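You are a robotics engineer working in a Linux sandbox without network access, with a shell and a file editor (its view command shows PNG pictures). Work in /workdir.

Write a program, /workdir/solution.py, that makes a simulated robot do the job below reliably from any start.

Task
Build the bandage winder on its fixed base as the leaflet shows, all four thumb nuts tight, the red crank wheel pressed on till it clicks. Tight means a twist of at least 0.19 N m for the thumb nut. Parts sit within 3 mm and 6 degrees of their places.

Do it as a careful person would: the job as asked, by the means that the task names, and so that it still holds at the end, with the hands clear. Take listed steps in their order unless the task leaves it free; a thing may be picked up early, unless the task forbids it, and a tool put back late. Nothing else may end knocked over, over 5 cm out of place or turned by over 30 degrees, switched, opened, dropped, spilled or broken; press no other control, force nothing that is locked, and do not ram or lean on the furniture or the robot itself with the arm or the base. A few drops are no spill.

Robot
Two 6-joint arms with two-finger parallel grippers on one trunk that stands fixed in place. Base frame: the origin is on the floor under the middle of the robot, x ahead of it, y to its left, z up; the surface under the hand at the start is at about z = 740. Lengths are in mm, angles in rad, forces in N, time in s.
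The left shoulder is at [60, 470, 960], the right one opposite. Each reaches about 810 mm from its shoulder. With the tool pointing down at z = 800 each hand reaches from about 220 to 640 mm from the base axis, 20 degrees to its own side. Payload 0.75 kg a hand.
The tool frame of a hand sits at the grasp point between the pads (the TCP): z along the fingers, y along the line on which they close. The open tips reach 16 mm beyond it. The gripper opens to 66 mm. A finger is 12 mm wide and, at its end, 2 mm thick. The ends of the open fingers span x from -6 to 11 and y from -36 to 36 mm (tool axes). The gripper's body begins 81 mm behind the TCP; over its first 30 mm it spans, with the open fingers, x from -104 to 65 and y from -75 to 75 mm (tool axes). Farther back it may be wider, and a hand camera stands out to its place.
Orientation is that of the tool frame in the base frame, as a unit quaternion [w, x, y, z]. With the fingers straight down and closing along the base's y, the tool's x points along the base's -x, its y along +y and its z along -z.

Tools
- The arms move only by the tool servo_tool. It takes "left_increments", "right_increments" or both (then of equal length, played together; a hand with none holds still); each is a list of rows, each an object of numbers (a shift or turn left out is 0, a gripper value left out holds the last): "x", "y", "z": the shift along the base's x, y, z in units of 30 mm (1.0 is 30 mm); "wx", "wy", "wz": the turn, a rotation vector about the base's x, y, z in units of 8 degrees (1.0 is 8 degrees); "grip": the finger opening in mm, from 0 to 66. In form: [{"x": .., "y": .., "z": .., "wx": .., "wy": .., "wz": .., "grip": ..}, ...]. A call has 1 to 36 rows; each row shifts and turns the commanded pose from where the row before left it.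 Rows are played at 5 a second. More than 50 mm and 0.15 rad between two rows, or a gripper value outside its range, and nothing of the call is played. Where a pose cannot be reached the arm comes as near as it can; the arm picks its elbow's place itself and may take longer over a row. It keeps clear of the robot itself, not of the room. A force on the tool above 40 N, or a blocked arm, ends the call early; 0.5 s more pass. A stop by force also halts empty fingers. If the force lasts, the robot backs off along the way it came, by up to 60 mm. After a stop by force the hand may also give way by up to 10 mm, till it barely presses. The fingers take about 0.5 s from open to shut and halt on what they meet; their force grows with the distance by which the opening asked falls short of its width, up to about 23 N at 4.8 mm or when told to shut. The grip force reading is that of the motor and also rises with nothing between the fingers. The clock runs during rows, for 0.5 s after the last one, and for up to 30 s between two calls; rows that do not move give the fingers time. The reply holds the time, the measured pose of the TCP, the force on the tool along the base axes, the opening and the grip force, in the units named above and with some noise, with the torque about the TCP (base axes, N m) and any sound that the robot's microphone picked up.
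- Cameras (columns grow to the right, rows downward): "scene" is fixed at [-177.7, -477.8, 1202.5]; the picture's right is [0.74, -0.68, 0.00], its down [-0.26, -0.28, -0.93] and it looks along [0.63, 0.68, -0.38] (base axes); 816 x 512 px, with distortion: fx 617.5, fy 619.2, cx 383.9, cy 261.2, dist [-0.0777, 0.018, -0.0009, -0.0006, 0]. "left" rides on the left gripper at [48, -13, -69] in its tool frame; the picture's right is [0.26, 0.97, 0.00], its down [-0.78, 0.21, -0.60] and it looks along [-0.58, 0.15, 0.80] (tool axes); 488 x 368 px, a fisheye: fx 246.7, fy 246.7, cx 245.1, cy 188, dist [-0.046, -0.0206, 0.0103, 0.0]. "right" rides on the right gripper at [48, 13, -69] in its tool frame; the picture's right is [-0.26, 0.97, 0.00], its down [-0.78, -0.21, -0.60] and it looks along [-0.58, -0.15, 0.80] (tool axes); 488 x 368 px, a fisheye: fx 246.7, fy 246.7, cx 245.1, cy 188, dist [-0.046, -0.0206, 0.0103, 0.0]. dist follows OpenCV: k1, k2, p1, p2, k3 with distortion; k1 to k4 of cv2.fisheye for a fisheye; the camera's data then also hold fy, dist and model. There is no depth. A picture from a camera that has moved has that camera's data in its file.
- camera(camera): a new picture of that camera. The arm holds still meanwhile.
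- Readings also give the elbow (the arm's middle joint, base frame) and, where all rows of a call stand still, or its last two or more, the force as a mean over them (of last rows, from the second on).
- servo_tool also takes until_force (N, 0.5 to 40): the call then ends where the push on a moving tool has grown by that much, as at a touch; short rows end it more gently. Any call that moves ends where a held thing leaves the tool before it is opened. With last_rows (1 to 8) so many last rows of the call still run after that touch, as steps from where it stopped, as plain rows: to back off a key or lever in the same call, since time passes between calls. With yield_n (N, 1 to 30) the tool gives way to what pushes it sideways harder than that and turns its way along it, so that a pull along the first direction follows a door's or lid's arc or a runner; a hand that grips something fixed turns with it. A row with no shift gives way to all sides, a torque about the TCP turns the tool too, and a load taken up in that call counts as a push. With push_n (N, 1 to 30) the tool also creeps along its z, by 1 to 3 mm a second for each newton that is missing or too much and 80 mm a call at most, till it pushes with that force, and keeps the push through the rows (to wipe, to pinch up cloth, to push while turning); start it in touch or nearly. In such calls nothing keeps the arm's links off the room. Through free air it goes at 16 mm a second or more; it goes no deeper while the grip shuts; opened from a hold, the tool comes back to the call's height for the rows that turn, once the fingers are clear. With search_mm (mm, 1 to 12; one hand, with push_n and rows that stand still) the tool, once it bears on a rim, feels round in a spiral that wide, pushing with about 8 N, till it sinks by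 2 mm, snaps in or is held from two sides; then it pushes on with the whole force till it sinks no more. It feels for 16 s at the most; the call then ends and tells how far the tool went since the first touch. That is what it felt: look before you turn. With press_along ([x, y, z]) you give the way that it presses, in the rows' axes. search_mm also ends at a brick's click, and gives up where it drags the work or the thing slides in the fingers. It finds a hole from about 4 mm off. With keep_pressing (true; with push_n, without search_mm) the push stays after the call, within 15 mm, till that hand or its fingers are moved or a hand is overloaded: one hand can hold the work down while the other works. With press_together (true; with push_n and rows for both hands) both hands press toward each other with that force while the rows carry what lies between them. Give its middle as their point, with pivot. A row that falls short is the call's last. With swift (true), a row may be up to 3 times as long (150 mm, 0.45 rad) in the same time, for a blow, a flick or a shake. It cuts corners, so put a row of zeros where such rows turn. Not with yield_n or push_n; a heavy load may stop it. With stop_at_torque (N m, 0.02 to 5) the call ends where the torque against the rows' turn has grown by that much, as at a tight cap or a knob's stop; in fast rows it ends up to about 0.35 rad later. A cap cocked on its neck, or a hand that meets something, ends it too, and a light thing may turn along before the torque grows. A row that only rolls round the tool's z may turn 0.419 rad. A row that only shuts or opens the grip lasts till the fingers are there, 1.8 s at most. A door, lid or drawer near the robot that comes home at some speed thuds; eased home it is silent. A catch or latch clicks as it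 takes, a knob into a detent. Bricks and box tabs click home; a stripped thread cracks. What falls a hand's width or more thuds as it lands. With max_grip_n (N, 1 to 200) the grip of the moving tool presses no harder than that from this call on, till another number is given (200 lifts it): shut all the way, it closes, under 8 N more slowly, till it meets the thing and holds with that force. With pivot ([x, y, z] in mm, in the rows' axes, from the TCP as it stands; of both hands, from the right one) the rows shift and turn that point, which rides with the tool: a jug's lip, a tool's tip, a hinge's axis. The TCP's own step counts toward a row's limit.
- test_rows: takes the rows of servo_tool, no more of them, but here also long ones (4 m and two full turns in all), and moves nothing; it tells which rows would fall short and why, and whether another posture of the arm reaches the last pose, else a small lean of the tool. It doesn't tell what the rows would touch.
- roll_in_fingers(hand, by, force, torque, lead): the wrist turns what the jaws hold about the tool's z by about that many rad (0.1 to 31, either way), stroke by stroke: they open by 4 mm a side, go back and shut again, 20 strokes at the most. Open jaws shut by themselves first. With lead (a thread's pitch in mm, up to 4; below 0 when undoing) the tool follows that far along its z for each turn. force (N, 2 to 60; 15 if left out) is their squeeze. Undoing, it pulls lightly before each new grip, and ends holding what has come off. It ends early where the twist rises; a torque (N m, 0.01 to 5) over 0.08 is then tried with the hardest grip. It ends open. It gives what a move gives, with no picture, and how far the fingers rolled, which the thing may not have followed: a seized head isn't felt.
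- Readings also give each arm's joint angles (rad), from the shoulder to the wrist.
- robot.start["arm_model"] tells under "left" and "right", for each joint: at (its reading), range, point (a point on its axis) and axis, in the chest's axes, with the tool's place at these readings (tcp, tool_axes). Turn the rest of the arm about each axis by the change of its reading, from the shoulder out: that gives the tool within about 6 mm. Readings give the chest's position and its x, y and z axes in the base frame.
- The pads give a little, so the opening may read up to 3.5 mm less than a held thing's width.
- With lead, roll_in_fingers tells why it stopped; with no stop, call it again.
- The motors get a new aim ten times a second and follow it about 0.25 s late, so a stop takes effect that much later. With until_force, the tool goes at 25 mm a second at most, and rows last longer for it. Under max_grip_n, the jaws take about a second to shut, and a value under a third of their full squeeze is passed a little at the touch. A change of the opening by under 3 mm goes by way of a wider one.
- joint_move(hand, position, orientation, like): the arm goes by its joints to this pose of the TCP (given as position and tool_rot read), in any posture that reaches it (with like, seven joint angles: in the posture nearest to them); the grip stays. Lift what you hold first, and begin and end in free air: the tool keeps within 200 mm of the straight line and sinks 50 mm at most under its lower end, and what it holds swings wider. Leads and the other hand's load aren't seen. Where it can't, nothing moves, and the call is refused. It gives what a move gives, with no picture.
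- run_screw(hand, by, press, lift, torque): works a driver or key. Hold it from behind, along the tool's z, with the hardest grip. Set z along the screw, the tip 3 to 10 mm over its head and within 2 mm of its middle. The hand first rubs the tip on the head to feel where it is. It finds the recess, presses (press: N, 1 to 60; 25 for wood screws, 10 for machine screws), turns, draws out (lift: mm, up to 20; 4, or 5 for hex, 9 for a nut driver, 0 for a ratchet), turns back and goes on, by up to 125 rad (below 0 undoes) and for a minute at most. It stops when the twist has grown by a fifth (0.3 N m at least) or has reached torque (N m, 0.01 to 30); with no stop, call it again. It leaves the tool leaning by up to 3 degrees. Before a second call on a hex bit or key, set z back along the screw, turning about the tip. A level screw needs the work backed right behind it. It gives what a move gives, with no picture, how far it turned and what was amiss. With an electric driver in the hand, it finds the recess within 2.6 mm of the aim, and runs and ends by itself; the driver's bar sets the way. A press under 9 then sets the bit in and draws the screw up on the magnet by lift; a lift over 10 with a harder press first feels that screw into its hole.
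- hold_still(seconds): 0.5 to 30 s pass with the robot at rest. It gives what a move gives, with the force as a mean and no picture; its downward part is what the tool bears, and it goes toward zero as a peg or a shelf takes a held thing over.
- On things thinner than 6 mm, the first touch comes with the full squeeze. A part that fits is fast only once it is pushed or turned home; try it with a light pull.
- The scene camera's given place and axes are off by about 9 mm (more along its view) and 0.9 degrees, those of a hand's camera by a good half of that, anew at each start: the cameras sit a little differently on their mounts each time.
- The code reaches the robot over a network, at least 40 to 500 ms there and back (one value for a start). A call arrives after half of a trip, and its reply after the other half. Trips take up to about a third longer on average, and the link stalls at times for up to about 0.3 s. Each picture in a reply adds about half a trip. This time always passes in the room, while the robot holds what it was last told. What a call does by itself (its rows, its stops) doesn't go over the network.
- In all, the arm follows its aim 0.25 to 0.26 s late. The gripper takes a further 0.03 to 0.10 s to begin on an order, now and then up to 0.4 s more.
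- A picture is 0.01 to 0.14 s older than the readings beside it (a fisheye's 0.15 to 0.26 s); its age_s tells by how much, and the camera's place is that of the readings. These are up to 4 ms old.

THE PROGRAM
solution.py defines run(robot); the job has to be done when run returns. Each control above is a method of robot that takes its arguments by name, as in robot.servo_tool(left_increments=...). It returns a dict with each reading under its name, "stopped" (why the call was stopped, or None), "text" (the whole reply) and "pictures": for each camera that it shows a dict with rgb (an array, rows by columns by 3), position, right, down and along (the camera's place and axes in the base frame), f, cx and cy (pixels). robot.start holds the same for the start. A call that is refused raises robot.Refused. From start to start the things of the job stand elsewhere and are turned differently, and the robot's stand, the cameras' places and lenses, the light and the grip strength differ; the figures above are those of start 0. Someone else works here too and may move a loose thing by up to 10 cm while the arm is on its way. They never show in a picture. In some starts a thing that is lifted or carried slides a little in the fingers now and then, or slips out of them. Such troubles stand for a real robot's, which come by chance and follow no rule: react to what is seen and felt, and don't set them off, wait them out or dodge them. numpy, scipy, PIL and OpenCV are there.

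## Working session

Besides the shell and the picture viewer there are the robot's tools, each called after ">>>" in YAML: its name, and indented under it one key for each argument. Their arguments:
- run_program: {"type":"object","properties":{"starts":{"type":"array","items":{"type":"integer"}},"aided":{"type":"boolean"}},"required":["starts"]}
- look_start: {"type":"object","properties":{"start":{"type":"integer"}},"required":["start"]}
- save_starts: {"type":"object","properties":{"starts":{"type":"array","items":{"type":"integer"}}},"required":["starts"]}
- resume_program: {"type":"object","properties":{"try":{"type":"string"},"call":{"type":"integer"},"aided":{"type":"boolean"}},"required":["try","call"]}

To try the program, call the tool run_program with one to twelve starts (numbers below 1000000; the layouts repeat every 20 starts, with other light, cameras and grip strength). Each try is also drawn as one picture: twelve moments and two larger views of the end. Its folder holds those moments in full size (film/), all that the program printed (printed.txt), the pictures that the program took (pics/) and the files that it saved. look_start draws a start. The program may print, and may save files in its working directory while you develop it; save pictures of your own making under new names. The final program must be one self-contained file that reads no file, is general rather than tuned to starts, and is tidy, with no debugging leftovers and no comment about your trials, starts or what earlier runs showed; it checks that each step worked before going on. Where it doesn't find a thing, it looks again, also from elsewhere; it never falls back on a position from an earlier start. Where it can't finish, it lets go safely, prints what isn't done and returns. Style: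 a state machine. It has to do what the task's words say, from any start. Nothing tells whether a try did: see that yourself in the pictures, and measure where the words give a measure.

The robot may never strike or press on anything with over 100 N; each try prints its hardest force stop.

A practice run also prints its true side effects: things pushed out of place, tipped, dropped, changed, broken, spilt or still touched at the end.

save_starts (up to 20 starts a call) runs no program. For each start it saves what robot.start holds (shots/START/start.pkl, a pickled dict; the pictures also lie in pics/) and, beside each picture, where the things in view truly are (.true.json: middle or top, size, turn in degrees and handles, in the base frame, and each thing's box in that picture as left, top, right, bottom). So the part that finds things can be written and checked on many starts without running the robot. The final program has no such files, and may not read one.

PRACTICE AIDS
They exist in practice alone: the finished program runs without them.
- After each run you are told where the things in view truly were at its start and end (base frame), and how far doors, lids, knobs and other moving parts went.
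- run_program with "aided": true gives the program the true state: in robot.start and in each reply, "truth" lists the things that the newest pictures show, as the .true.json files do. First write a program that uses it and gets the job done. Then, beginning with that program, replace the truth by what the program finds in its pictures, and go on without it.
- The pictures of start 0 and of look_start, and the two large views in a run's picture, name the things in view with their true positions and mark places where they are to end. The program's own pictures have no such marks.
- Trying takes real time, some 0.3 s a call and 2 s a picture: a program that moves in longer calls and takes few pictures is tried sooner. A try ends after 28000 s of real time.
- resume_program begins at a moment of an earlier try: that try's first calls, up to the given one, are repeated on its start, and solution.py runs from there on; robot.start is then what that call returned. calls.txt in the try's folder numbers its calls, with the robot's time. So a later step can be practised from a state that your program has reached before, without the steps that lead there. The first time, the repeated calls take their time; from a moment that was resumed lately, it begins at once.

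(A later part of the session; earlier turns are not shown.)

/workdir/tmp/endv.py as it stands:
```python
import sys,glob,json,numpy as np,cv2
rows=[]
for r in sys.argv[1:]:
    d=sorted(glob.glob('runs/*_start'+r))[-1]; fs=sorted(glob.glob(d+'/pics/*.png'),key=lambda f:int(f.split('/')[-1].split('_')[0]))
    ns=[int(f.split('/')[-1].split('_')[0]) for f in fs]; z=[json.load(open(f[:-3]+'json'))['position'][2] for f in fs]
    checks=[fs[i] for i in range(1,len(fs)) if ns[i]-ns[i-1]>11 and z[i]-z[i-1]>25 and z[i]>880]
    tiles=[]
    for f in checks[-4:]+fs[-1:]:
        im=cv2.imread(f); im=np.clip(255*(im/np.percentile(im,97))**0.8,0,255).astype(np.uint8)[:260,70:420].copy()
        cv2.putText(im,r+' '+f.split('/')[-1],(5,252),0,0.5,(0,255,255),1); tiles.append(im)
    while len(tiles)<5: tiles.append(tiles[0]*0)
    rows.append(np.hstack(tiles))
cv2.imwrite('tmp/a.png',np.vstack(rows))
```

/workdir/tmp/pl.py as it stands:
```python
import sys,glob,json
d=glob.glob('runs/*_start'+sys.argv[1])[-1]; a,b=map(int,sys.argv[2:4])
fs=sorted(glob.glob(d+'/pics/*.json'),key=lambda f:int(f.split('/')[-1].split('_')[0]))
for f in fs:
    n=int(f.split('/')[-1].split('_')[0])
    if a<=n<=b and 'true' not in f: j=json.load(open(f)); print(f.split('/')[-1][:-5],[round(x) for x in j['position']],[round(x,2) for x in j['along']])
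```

View /workdir/tmp/a.png

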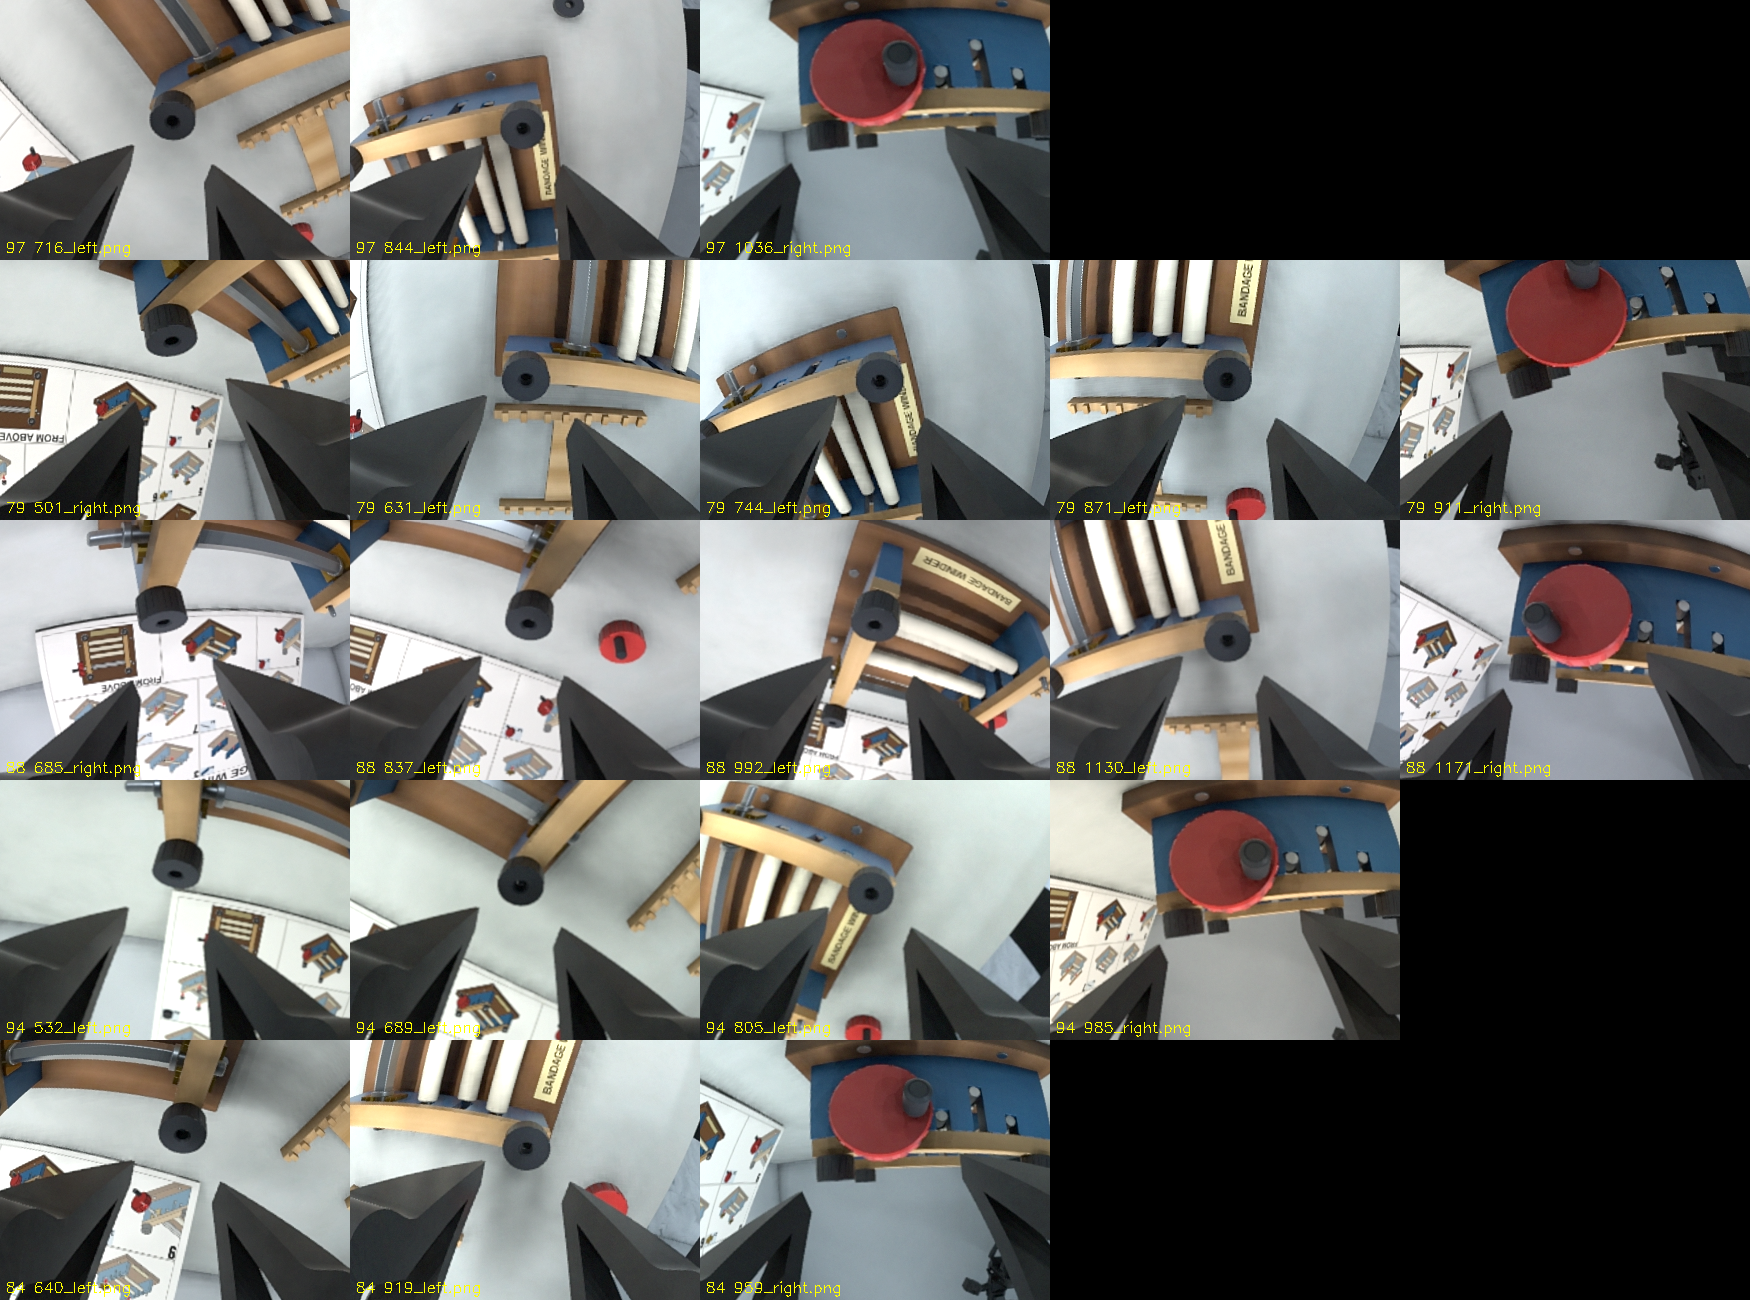

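```bash
cd /workdir; sed -i 's/ns\[i\]-ns\[i-1\]>11 and z\[i\]-z\[i-1\]>25 and z\[i\]>880/i>3 and ns[i]-ns[i-3]>45 and 25<z[i]-z[i-1]<70 and z[i]>880 and abs(z[i-1]-z[i-2])<6/' tmp/endv.py; python tmp/endv.py 80 81 86 97; cmp solution.py bak/solution_033.py && cmp solution.py runs/035_start86/solution.py && echo same-as-tested; grep -n "open(\|note(\|pickle\|truth\|imwrite" solution.py; for s in 97 86; do python tmp/pl.py $s 30 520 | awk '{printf "%s %s %s %s | ", $1,$2,$3,$4} END {print "\n"}'; done
```

```text
same-as-tested
033_left [543, 182, 866] | 035_left [553, 181, 823] | 044_left [273, 266, 824] | 050_left [268, 259, 847] | 055_right [427, -85, 920] | 057_right [431, -84, 874] | 065_right [314, -110, 876] | 071_right [318, -108, 900] | 075_left [334, -77, 936] | 078_left [333, -83, 893] | 085_left [449, 186, 990] | 088_left [448, 186, 975] | 091_left [447, 185, 959] | 094_left [446, 186, 944] | 099_left [447, 185, 888] | 103_left [452, 186, 934] | 108_right [472, -38, 942] | 110_right [476, -39, 894] | 117_right [314, -96, 892] | 123_right [312, -92, 918] | 127_left [277, -22, 913] | 129_left [280, -27, 867] | 136_left [411, 46, 961] | 138_left [411, 46, 949] | 141_left [411, 45, 930] | 144_left [409, 45, 919] | 149_left [410, 44, 861] | 152_left [404, 44, 908] | 155_left [396, 391, 910] | 157_left [397, 389, 866] | 165_left [472, 75, 931] | 167_left [471, 75, 903] | 170_left [472, 74, 885] | 173_left [471, 74, 861] | 177_left [472, 74, 907] | 179_left [491, 305, 906] | 181_left [490, 305, 861] | 188_left [420, 76, 930] | 190_left [427, 72, 903] | 193_left [431, 73, 888] | 195_left [432, 72, 880] | 199_left [428, 71, 931] | 201_left [450, 302, 906] | 203_left [450, 302, 862] | 210_left [495, 72, 930] | 212_left [495, 73, 907] | 215_left [494, 73, 887] | 217_left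 [495, 71, 881] | 220_left [497, 70, 932] | 223_left [288, 118, 901] | 225_left [289, 116, 853] | 232_left [293, 112, 909] | 234_left [293, 116, 903] | 237_left [292, 116, 858] | 243_left [483, 185, 946] | 245_left [484, 184, 915] | 249_left [483, 186, 898] | 252_left [484, 186, 884] | 255_left [484, 186, 933] | 257_left [333, 476, 912] | 259_left [326, 484, 867] | 266_left [534, 53, 957] | 268_left [533, 53, 926] | 271_left [533, 52, 909] | 273_left [533, 51, 896] | 276_left [521, 53, 940] | 280_left [531, 304, 907] | 282_left [531, 304, 862] | 288_left [505, 69, 929] | 290_left [512, 68, 905] | 295_left [516, 69, 886] | 297_left [518, 67, 882] | 300_left [514, 67, 934] | 303_right [471, -175, 896] | 305_right [471, -176, 850] | 312_right [316, -83, 853] | 317_right [317, -81, 876] | 321_left [332, -69, 905] | 323_left [330, -73, 859] | 330_left [524, 193, 954] | 332_left [525, 192, 941] | 335_left [524, 193, 923] | 338_left [523, 192, 909] | 340_left [523, 192, 908] | 343_left [518, 191, 954] | 347_right [566, -278, 888] | 349_right [570, -278, 841] | 356_right [331, -108, 842] | 361_right [332, -100, 868] | 364_left [329, -89, 905] | 366_left [329, -101, 861] | 374_left [496, 52, 966] | 376_left [496, 53, 952] | 382_left [499, 52, 940] | 384_left [500, 51, 939] | 387_left [498, 52, 939] | 390_left [497, 54, 951] | 395_left [495, 52, 932] | 397_left [494, 52, 920] | 399_left [496, 52, 918] | 402_left [485, 50, 966] | 406_left [263, 230, 848] | 408_left [275, 240, 805] | 414_left [480, 30, 901] | 416_left [479, 31, 884] | 420_left [478, 30, 874] | 424_left [546, 148, 916] | 426_left [467, 27, 910] | 442_left [478, 31, 875] | 456_left [479, 31, 874] | 470_left [478, 31, 873] | 484_left [479, 31, 873] | 

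033_right [477, -44, 934] | 036_right [475, -42, 888] | 046_right [330, 18, 886] | 052_right [330, 18, 910] | 058_left [386, -16, 932] | 060_left [386, -17, 884] | 068_left [524, 206, 980] | 070_left [523, 205, 968] | 073_left [522, 205, 952] | 076_left [522, 205, 937] | 082_left [523, 204, 880] | 085_left [522, 204, 928] | 090_right [262, -259, 903] | 092_right [273, -260, 856] | 100_right [288, 30, 859] | 105_right [274, 40, 878] | 111_left [382, -25, 942] | 113_left [390, -29, 895] | 120_left [495, 65, 992] | 122_left [494, 67, 979] | 127_left [493, 68, 958] | 130_left [494, 68, 947] | 135_left [494, 66, 889] | 138_left [484, 66, 935] | 142_left [516, 351, 910] | 144_left [516, 349, 864] | 151_left [479, 78, 936] | 153_left [477, 78, 903] | 156_left [479, 77, 888] | 160_left [479, 76, 863] | 163_left [480, 75, 912] | 165_left [592, 375, 911] | 168_left [590, 373, 864] | 174_left [481, 78, 930] | 176_left [476, 79, 901] | 181_left [470, 76, 884] | 183_left [470, 77, 877] | 186_left [474, 77, 923] | 188_left [552, 363, 910] | 191_left [550, 362, 865] | 197_left [502, 76, 940] | 199_left [502, 77, 909] | 203_left [504, 81, 894] | 205_left [504, 77, 887] | 208_left [504, 78, 938] | 211_left [294, 248, 898] | 214_left [296, 247, 853] | 222_left [296, 246, 1004] | 226_left [631, 271, 912] | 228_left [635, 266, 864] | 236_left [542, 204, 954] | 238_left [541, 206, 923] | 243_left [541, 207, 904] | 245_left [543, 206, 892] | 249_left [534, 205, 940] | 251_left [372, 254, 907] | 253_left [374, 254, 859] | 261_left [379, 286, 862] | 266_left [379, 285, 886] | 269_left [371, 310, 912] | 272_left [384, 318, 868] | 279_left [393, 345, 795] | 284_left [406, 363, 807] | 288_left [351, 243, 912] | 290_left [344, 247, 868] | 297_left [538, 64, 956] | 299_left [538, 66, 924] | 303_left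 [538, 64, 907] | 305_left [538, 65, 894] | 308_left [529, 64, 942] | 311_left [623, 402, 920] | 313_left [624, 396, 872] | 320_left [540, 88, 942] | 322_left [541, 85, 912] | 327_left [540, 84, 894] | 329_left [541, 83, 890] | 332_left [541, 87, 943] | 337_right [590, -200, 908] | 339_right [595, -199, 861] | 346_right [297, 22, 859] | 352_right [300, 18, 886] | 355_left [281, 32, 901] | 357_left [280, 32, 854] | 363_left [535, 204, 948] | 365_left [536, 205, 932] | 369_left [536, 205, 913] | 371_left [536, 205, 902] | 373_left [535, 205, 900] | 376_left [534, 205, 949] | 380_right [612, -150, 901] | 382_right [616, -135, 857] | 389_right [367, -75, 859] | 394_right [377, -91, 878] | 397_left [272, 53, 878] | 399_left [276, 47, 830] | 406_left [423, 41, 930] | 408_left [424, 41, 918] | 412_left [421, 42, 898] | 414_left [422, 41, 884] | 416_left [422, 41, 882] | 419_left [414, 42, 930] | 421_left [253, 84, 860] | 423_left [269, 85, 813] | 430_left [485, 35, 909] | 432_left [482, 36, 896] | 435_left [482, 36, 881] | 439_left [550, 148, 932] | 441_left [473, 26, 917] | 458_left [484, 30, 883] | 472_left [483, 29, 881] | 486_left [484, 30, 880] | 516_left [483, 29, 879] | 
```

View /workdir/tmp/a.png

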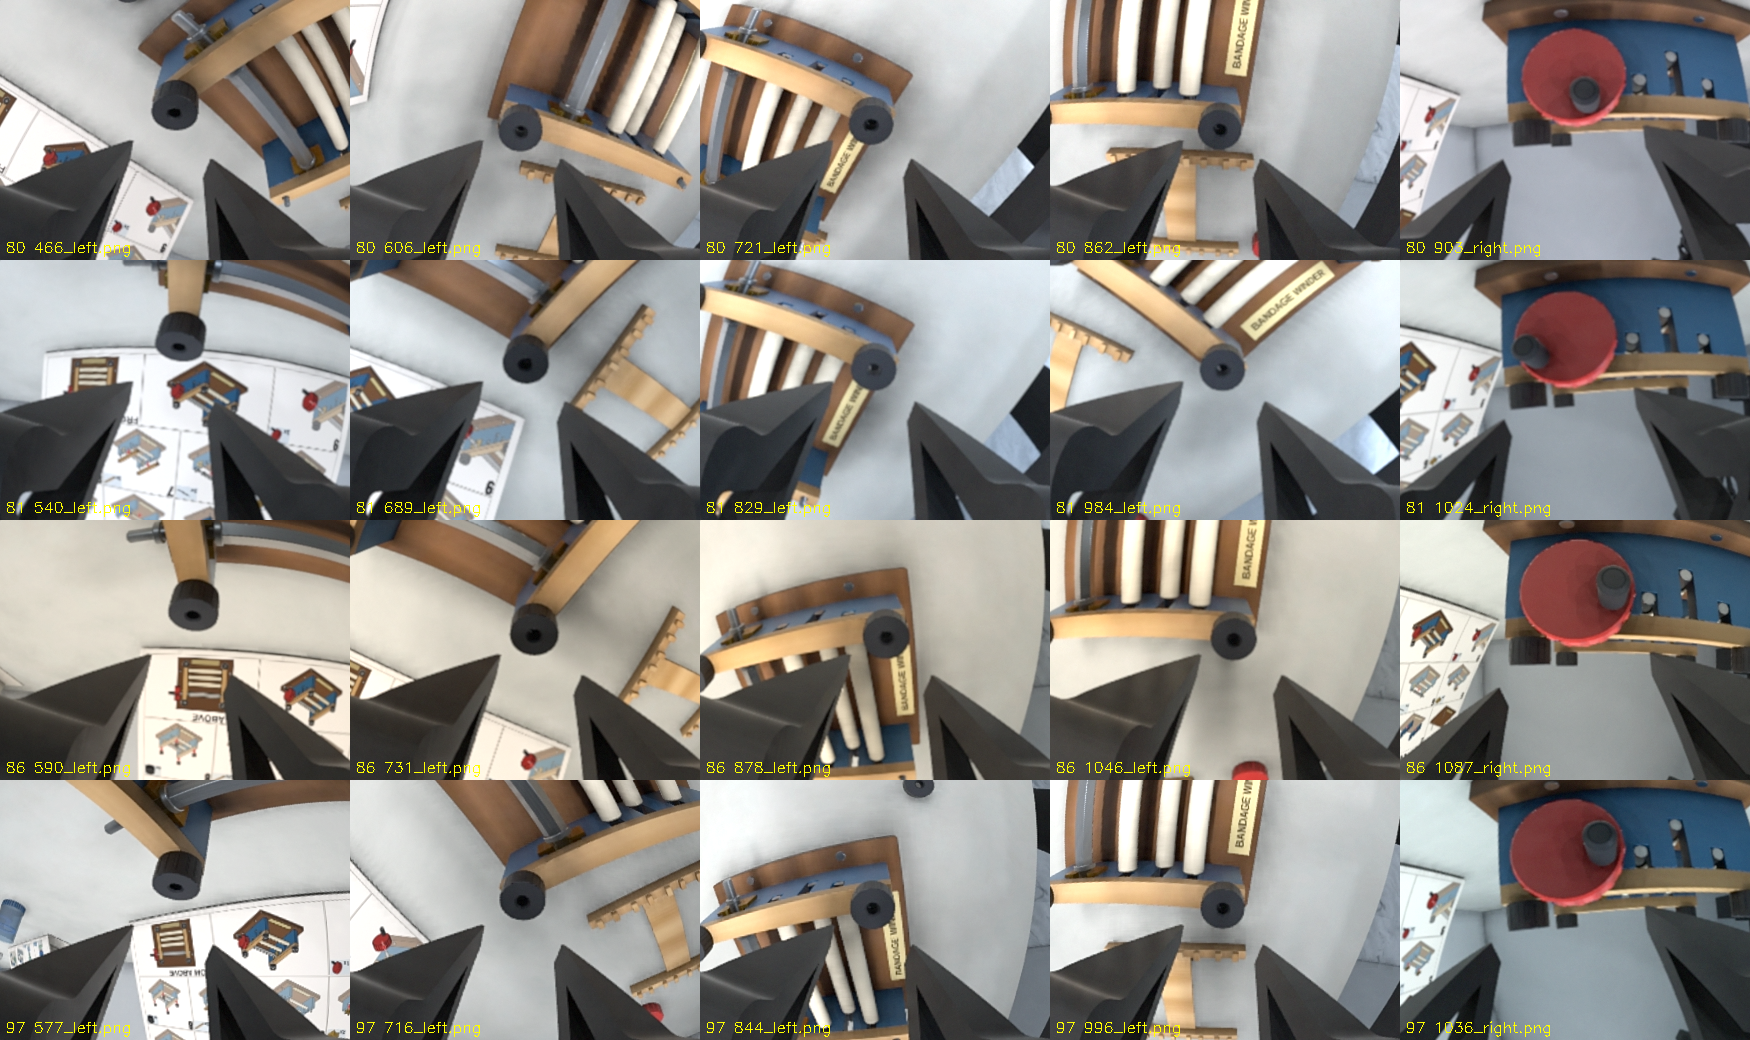

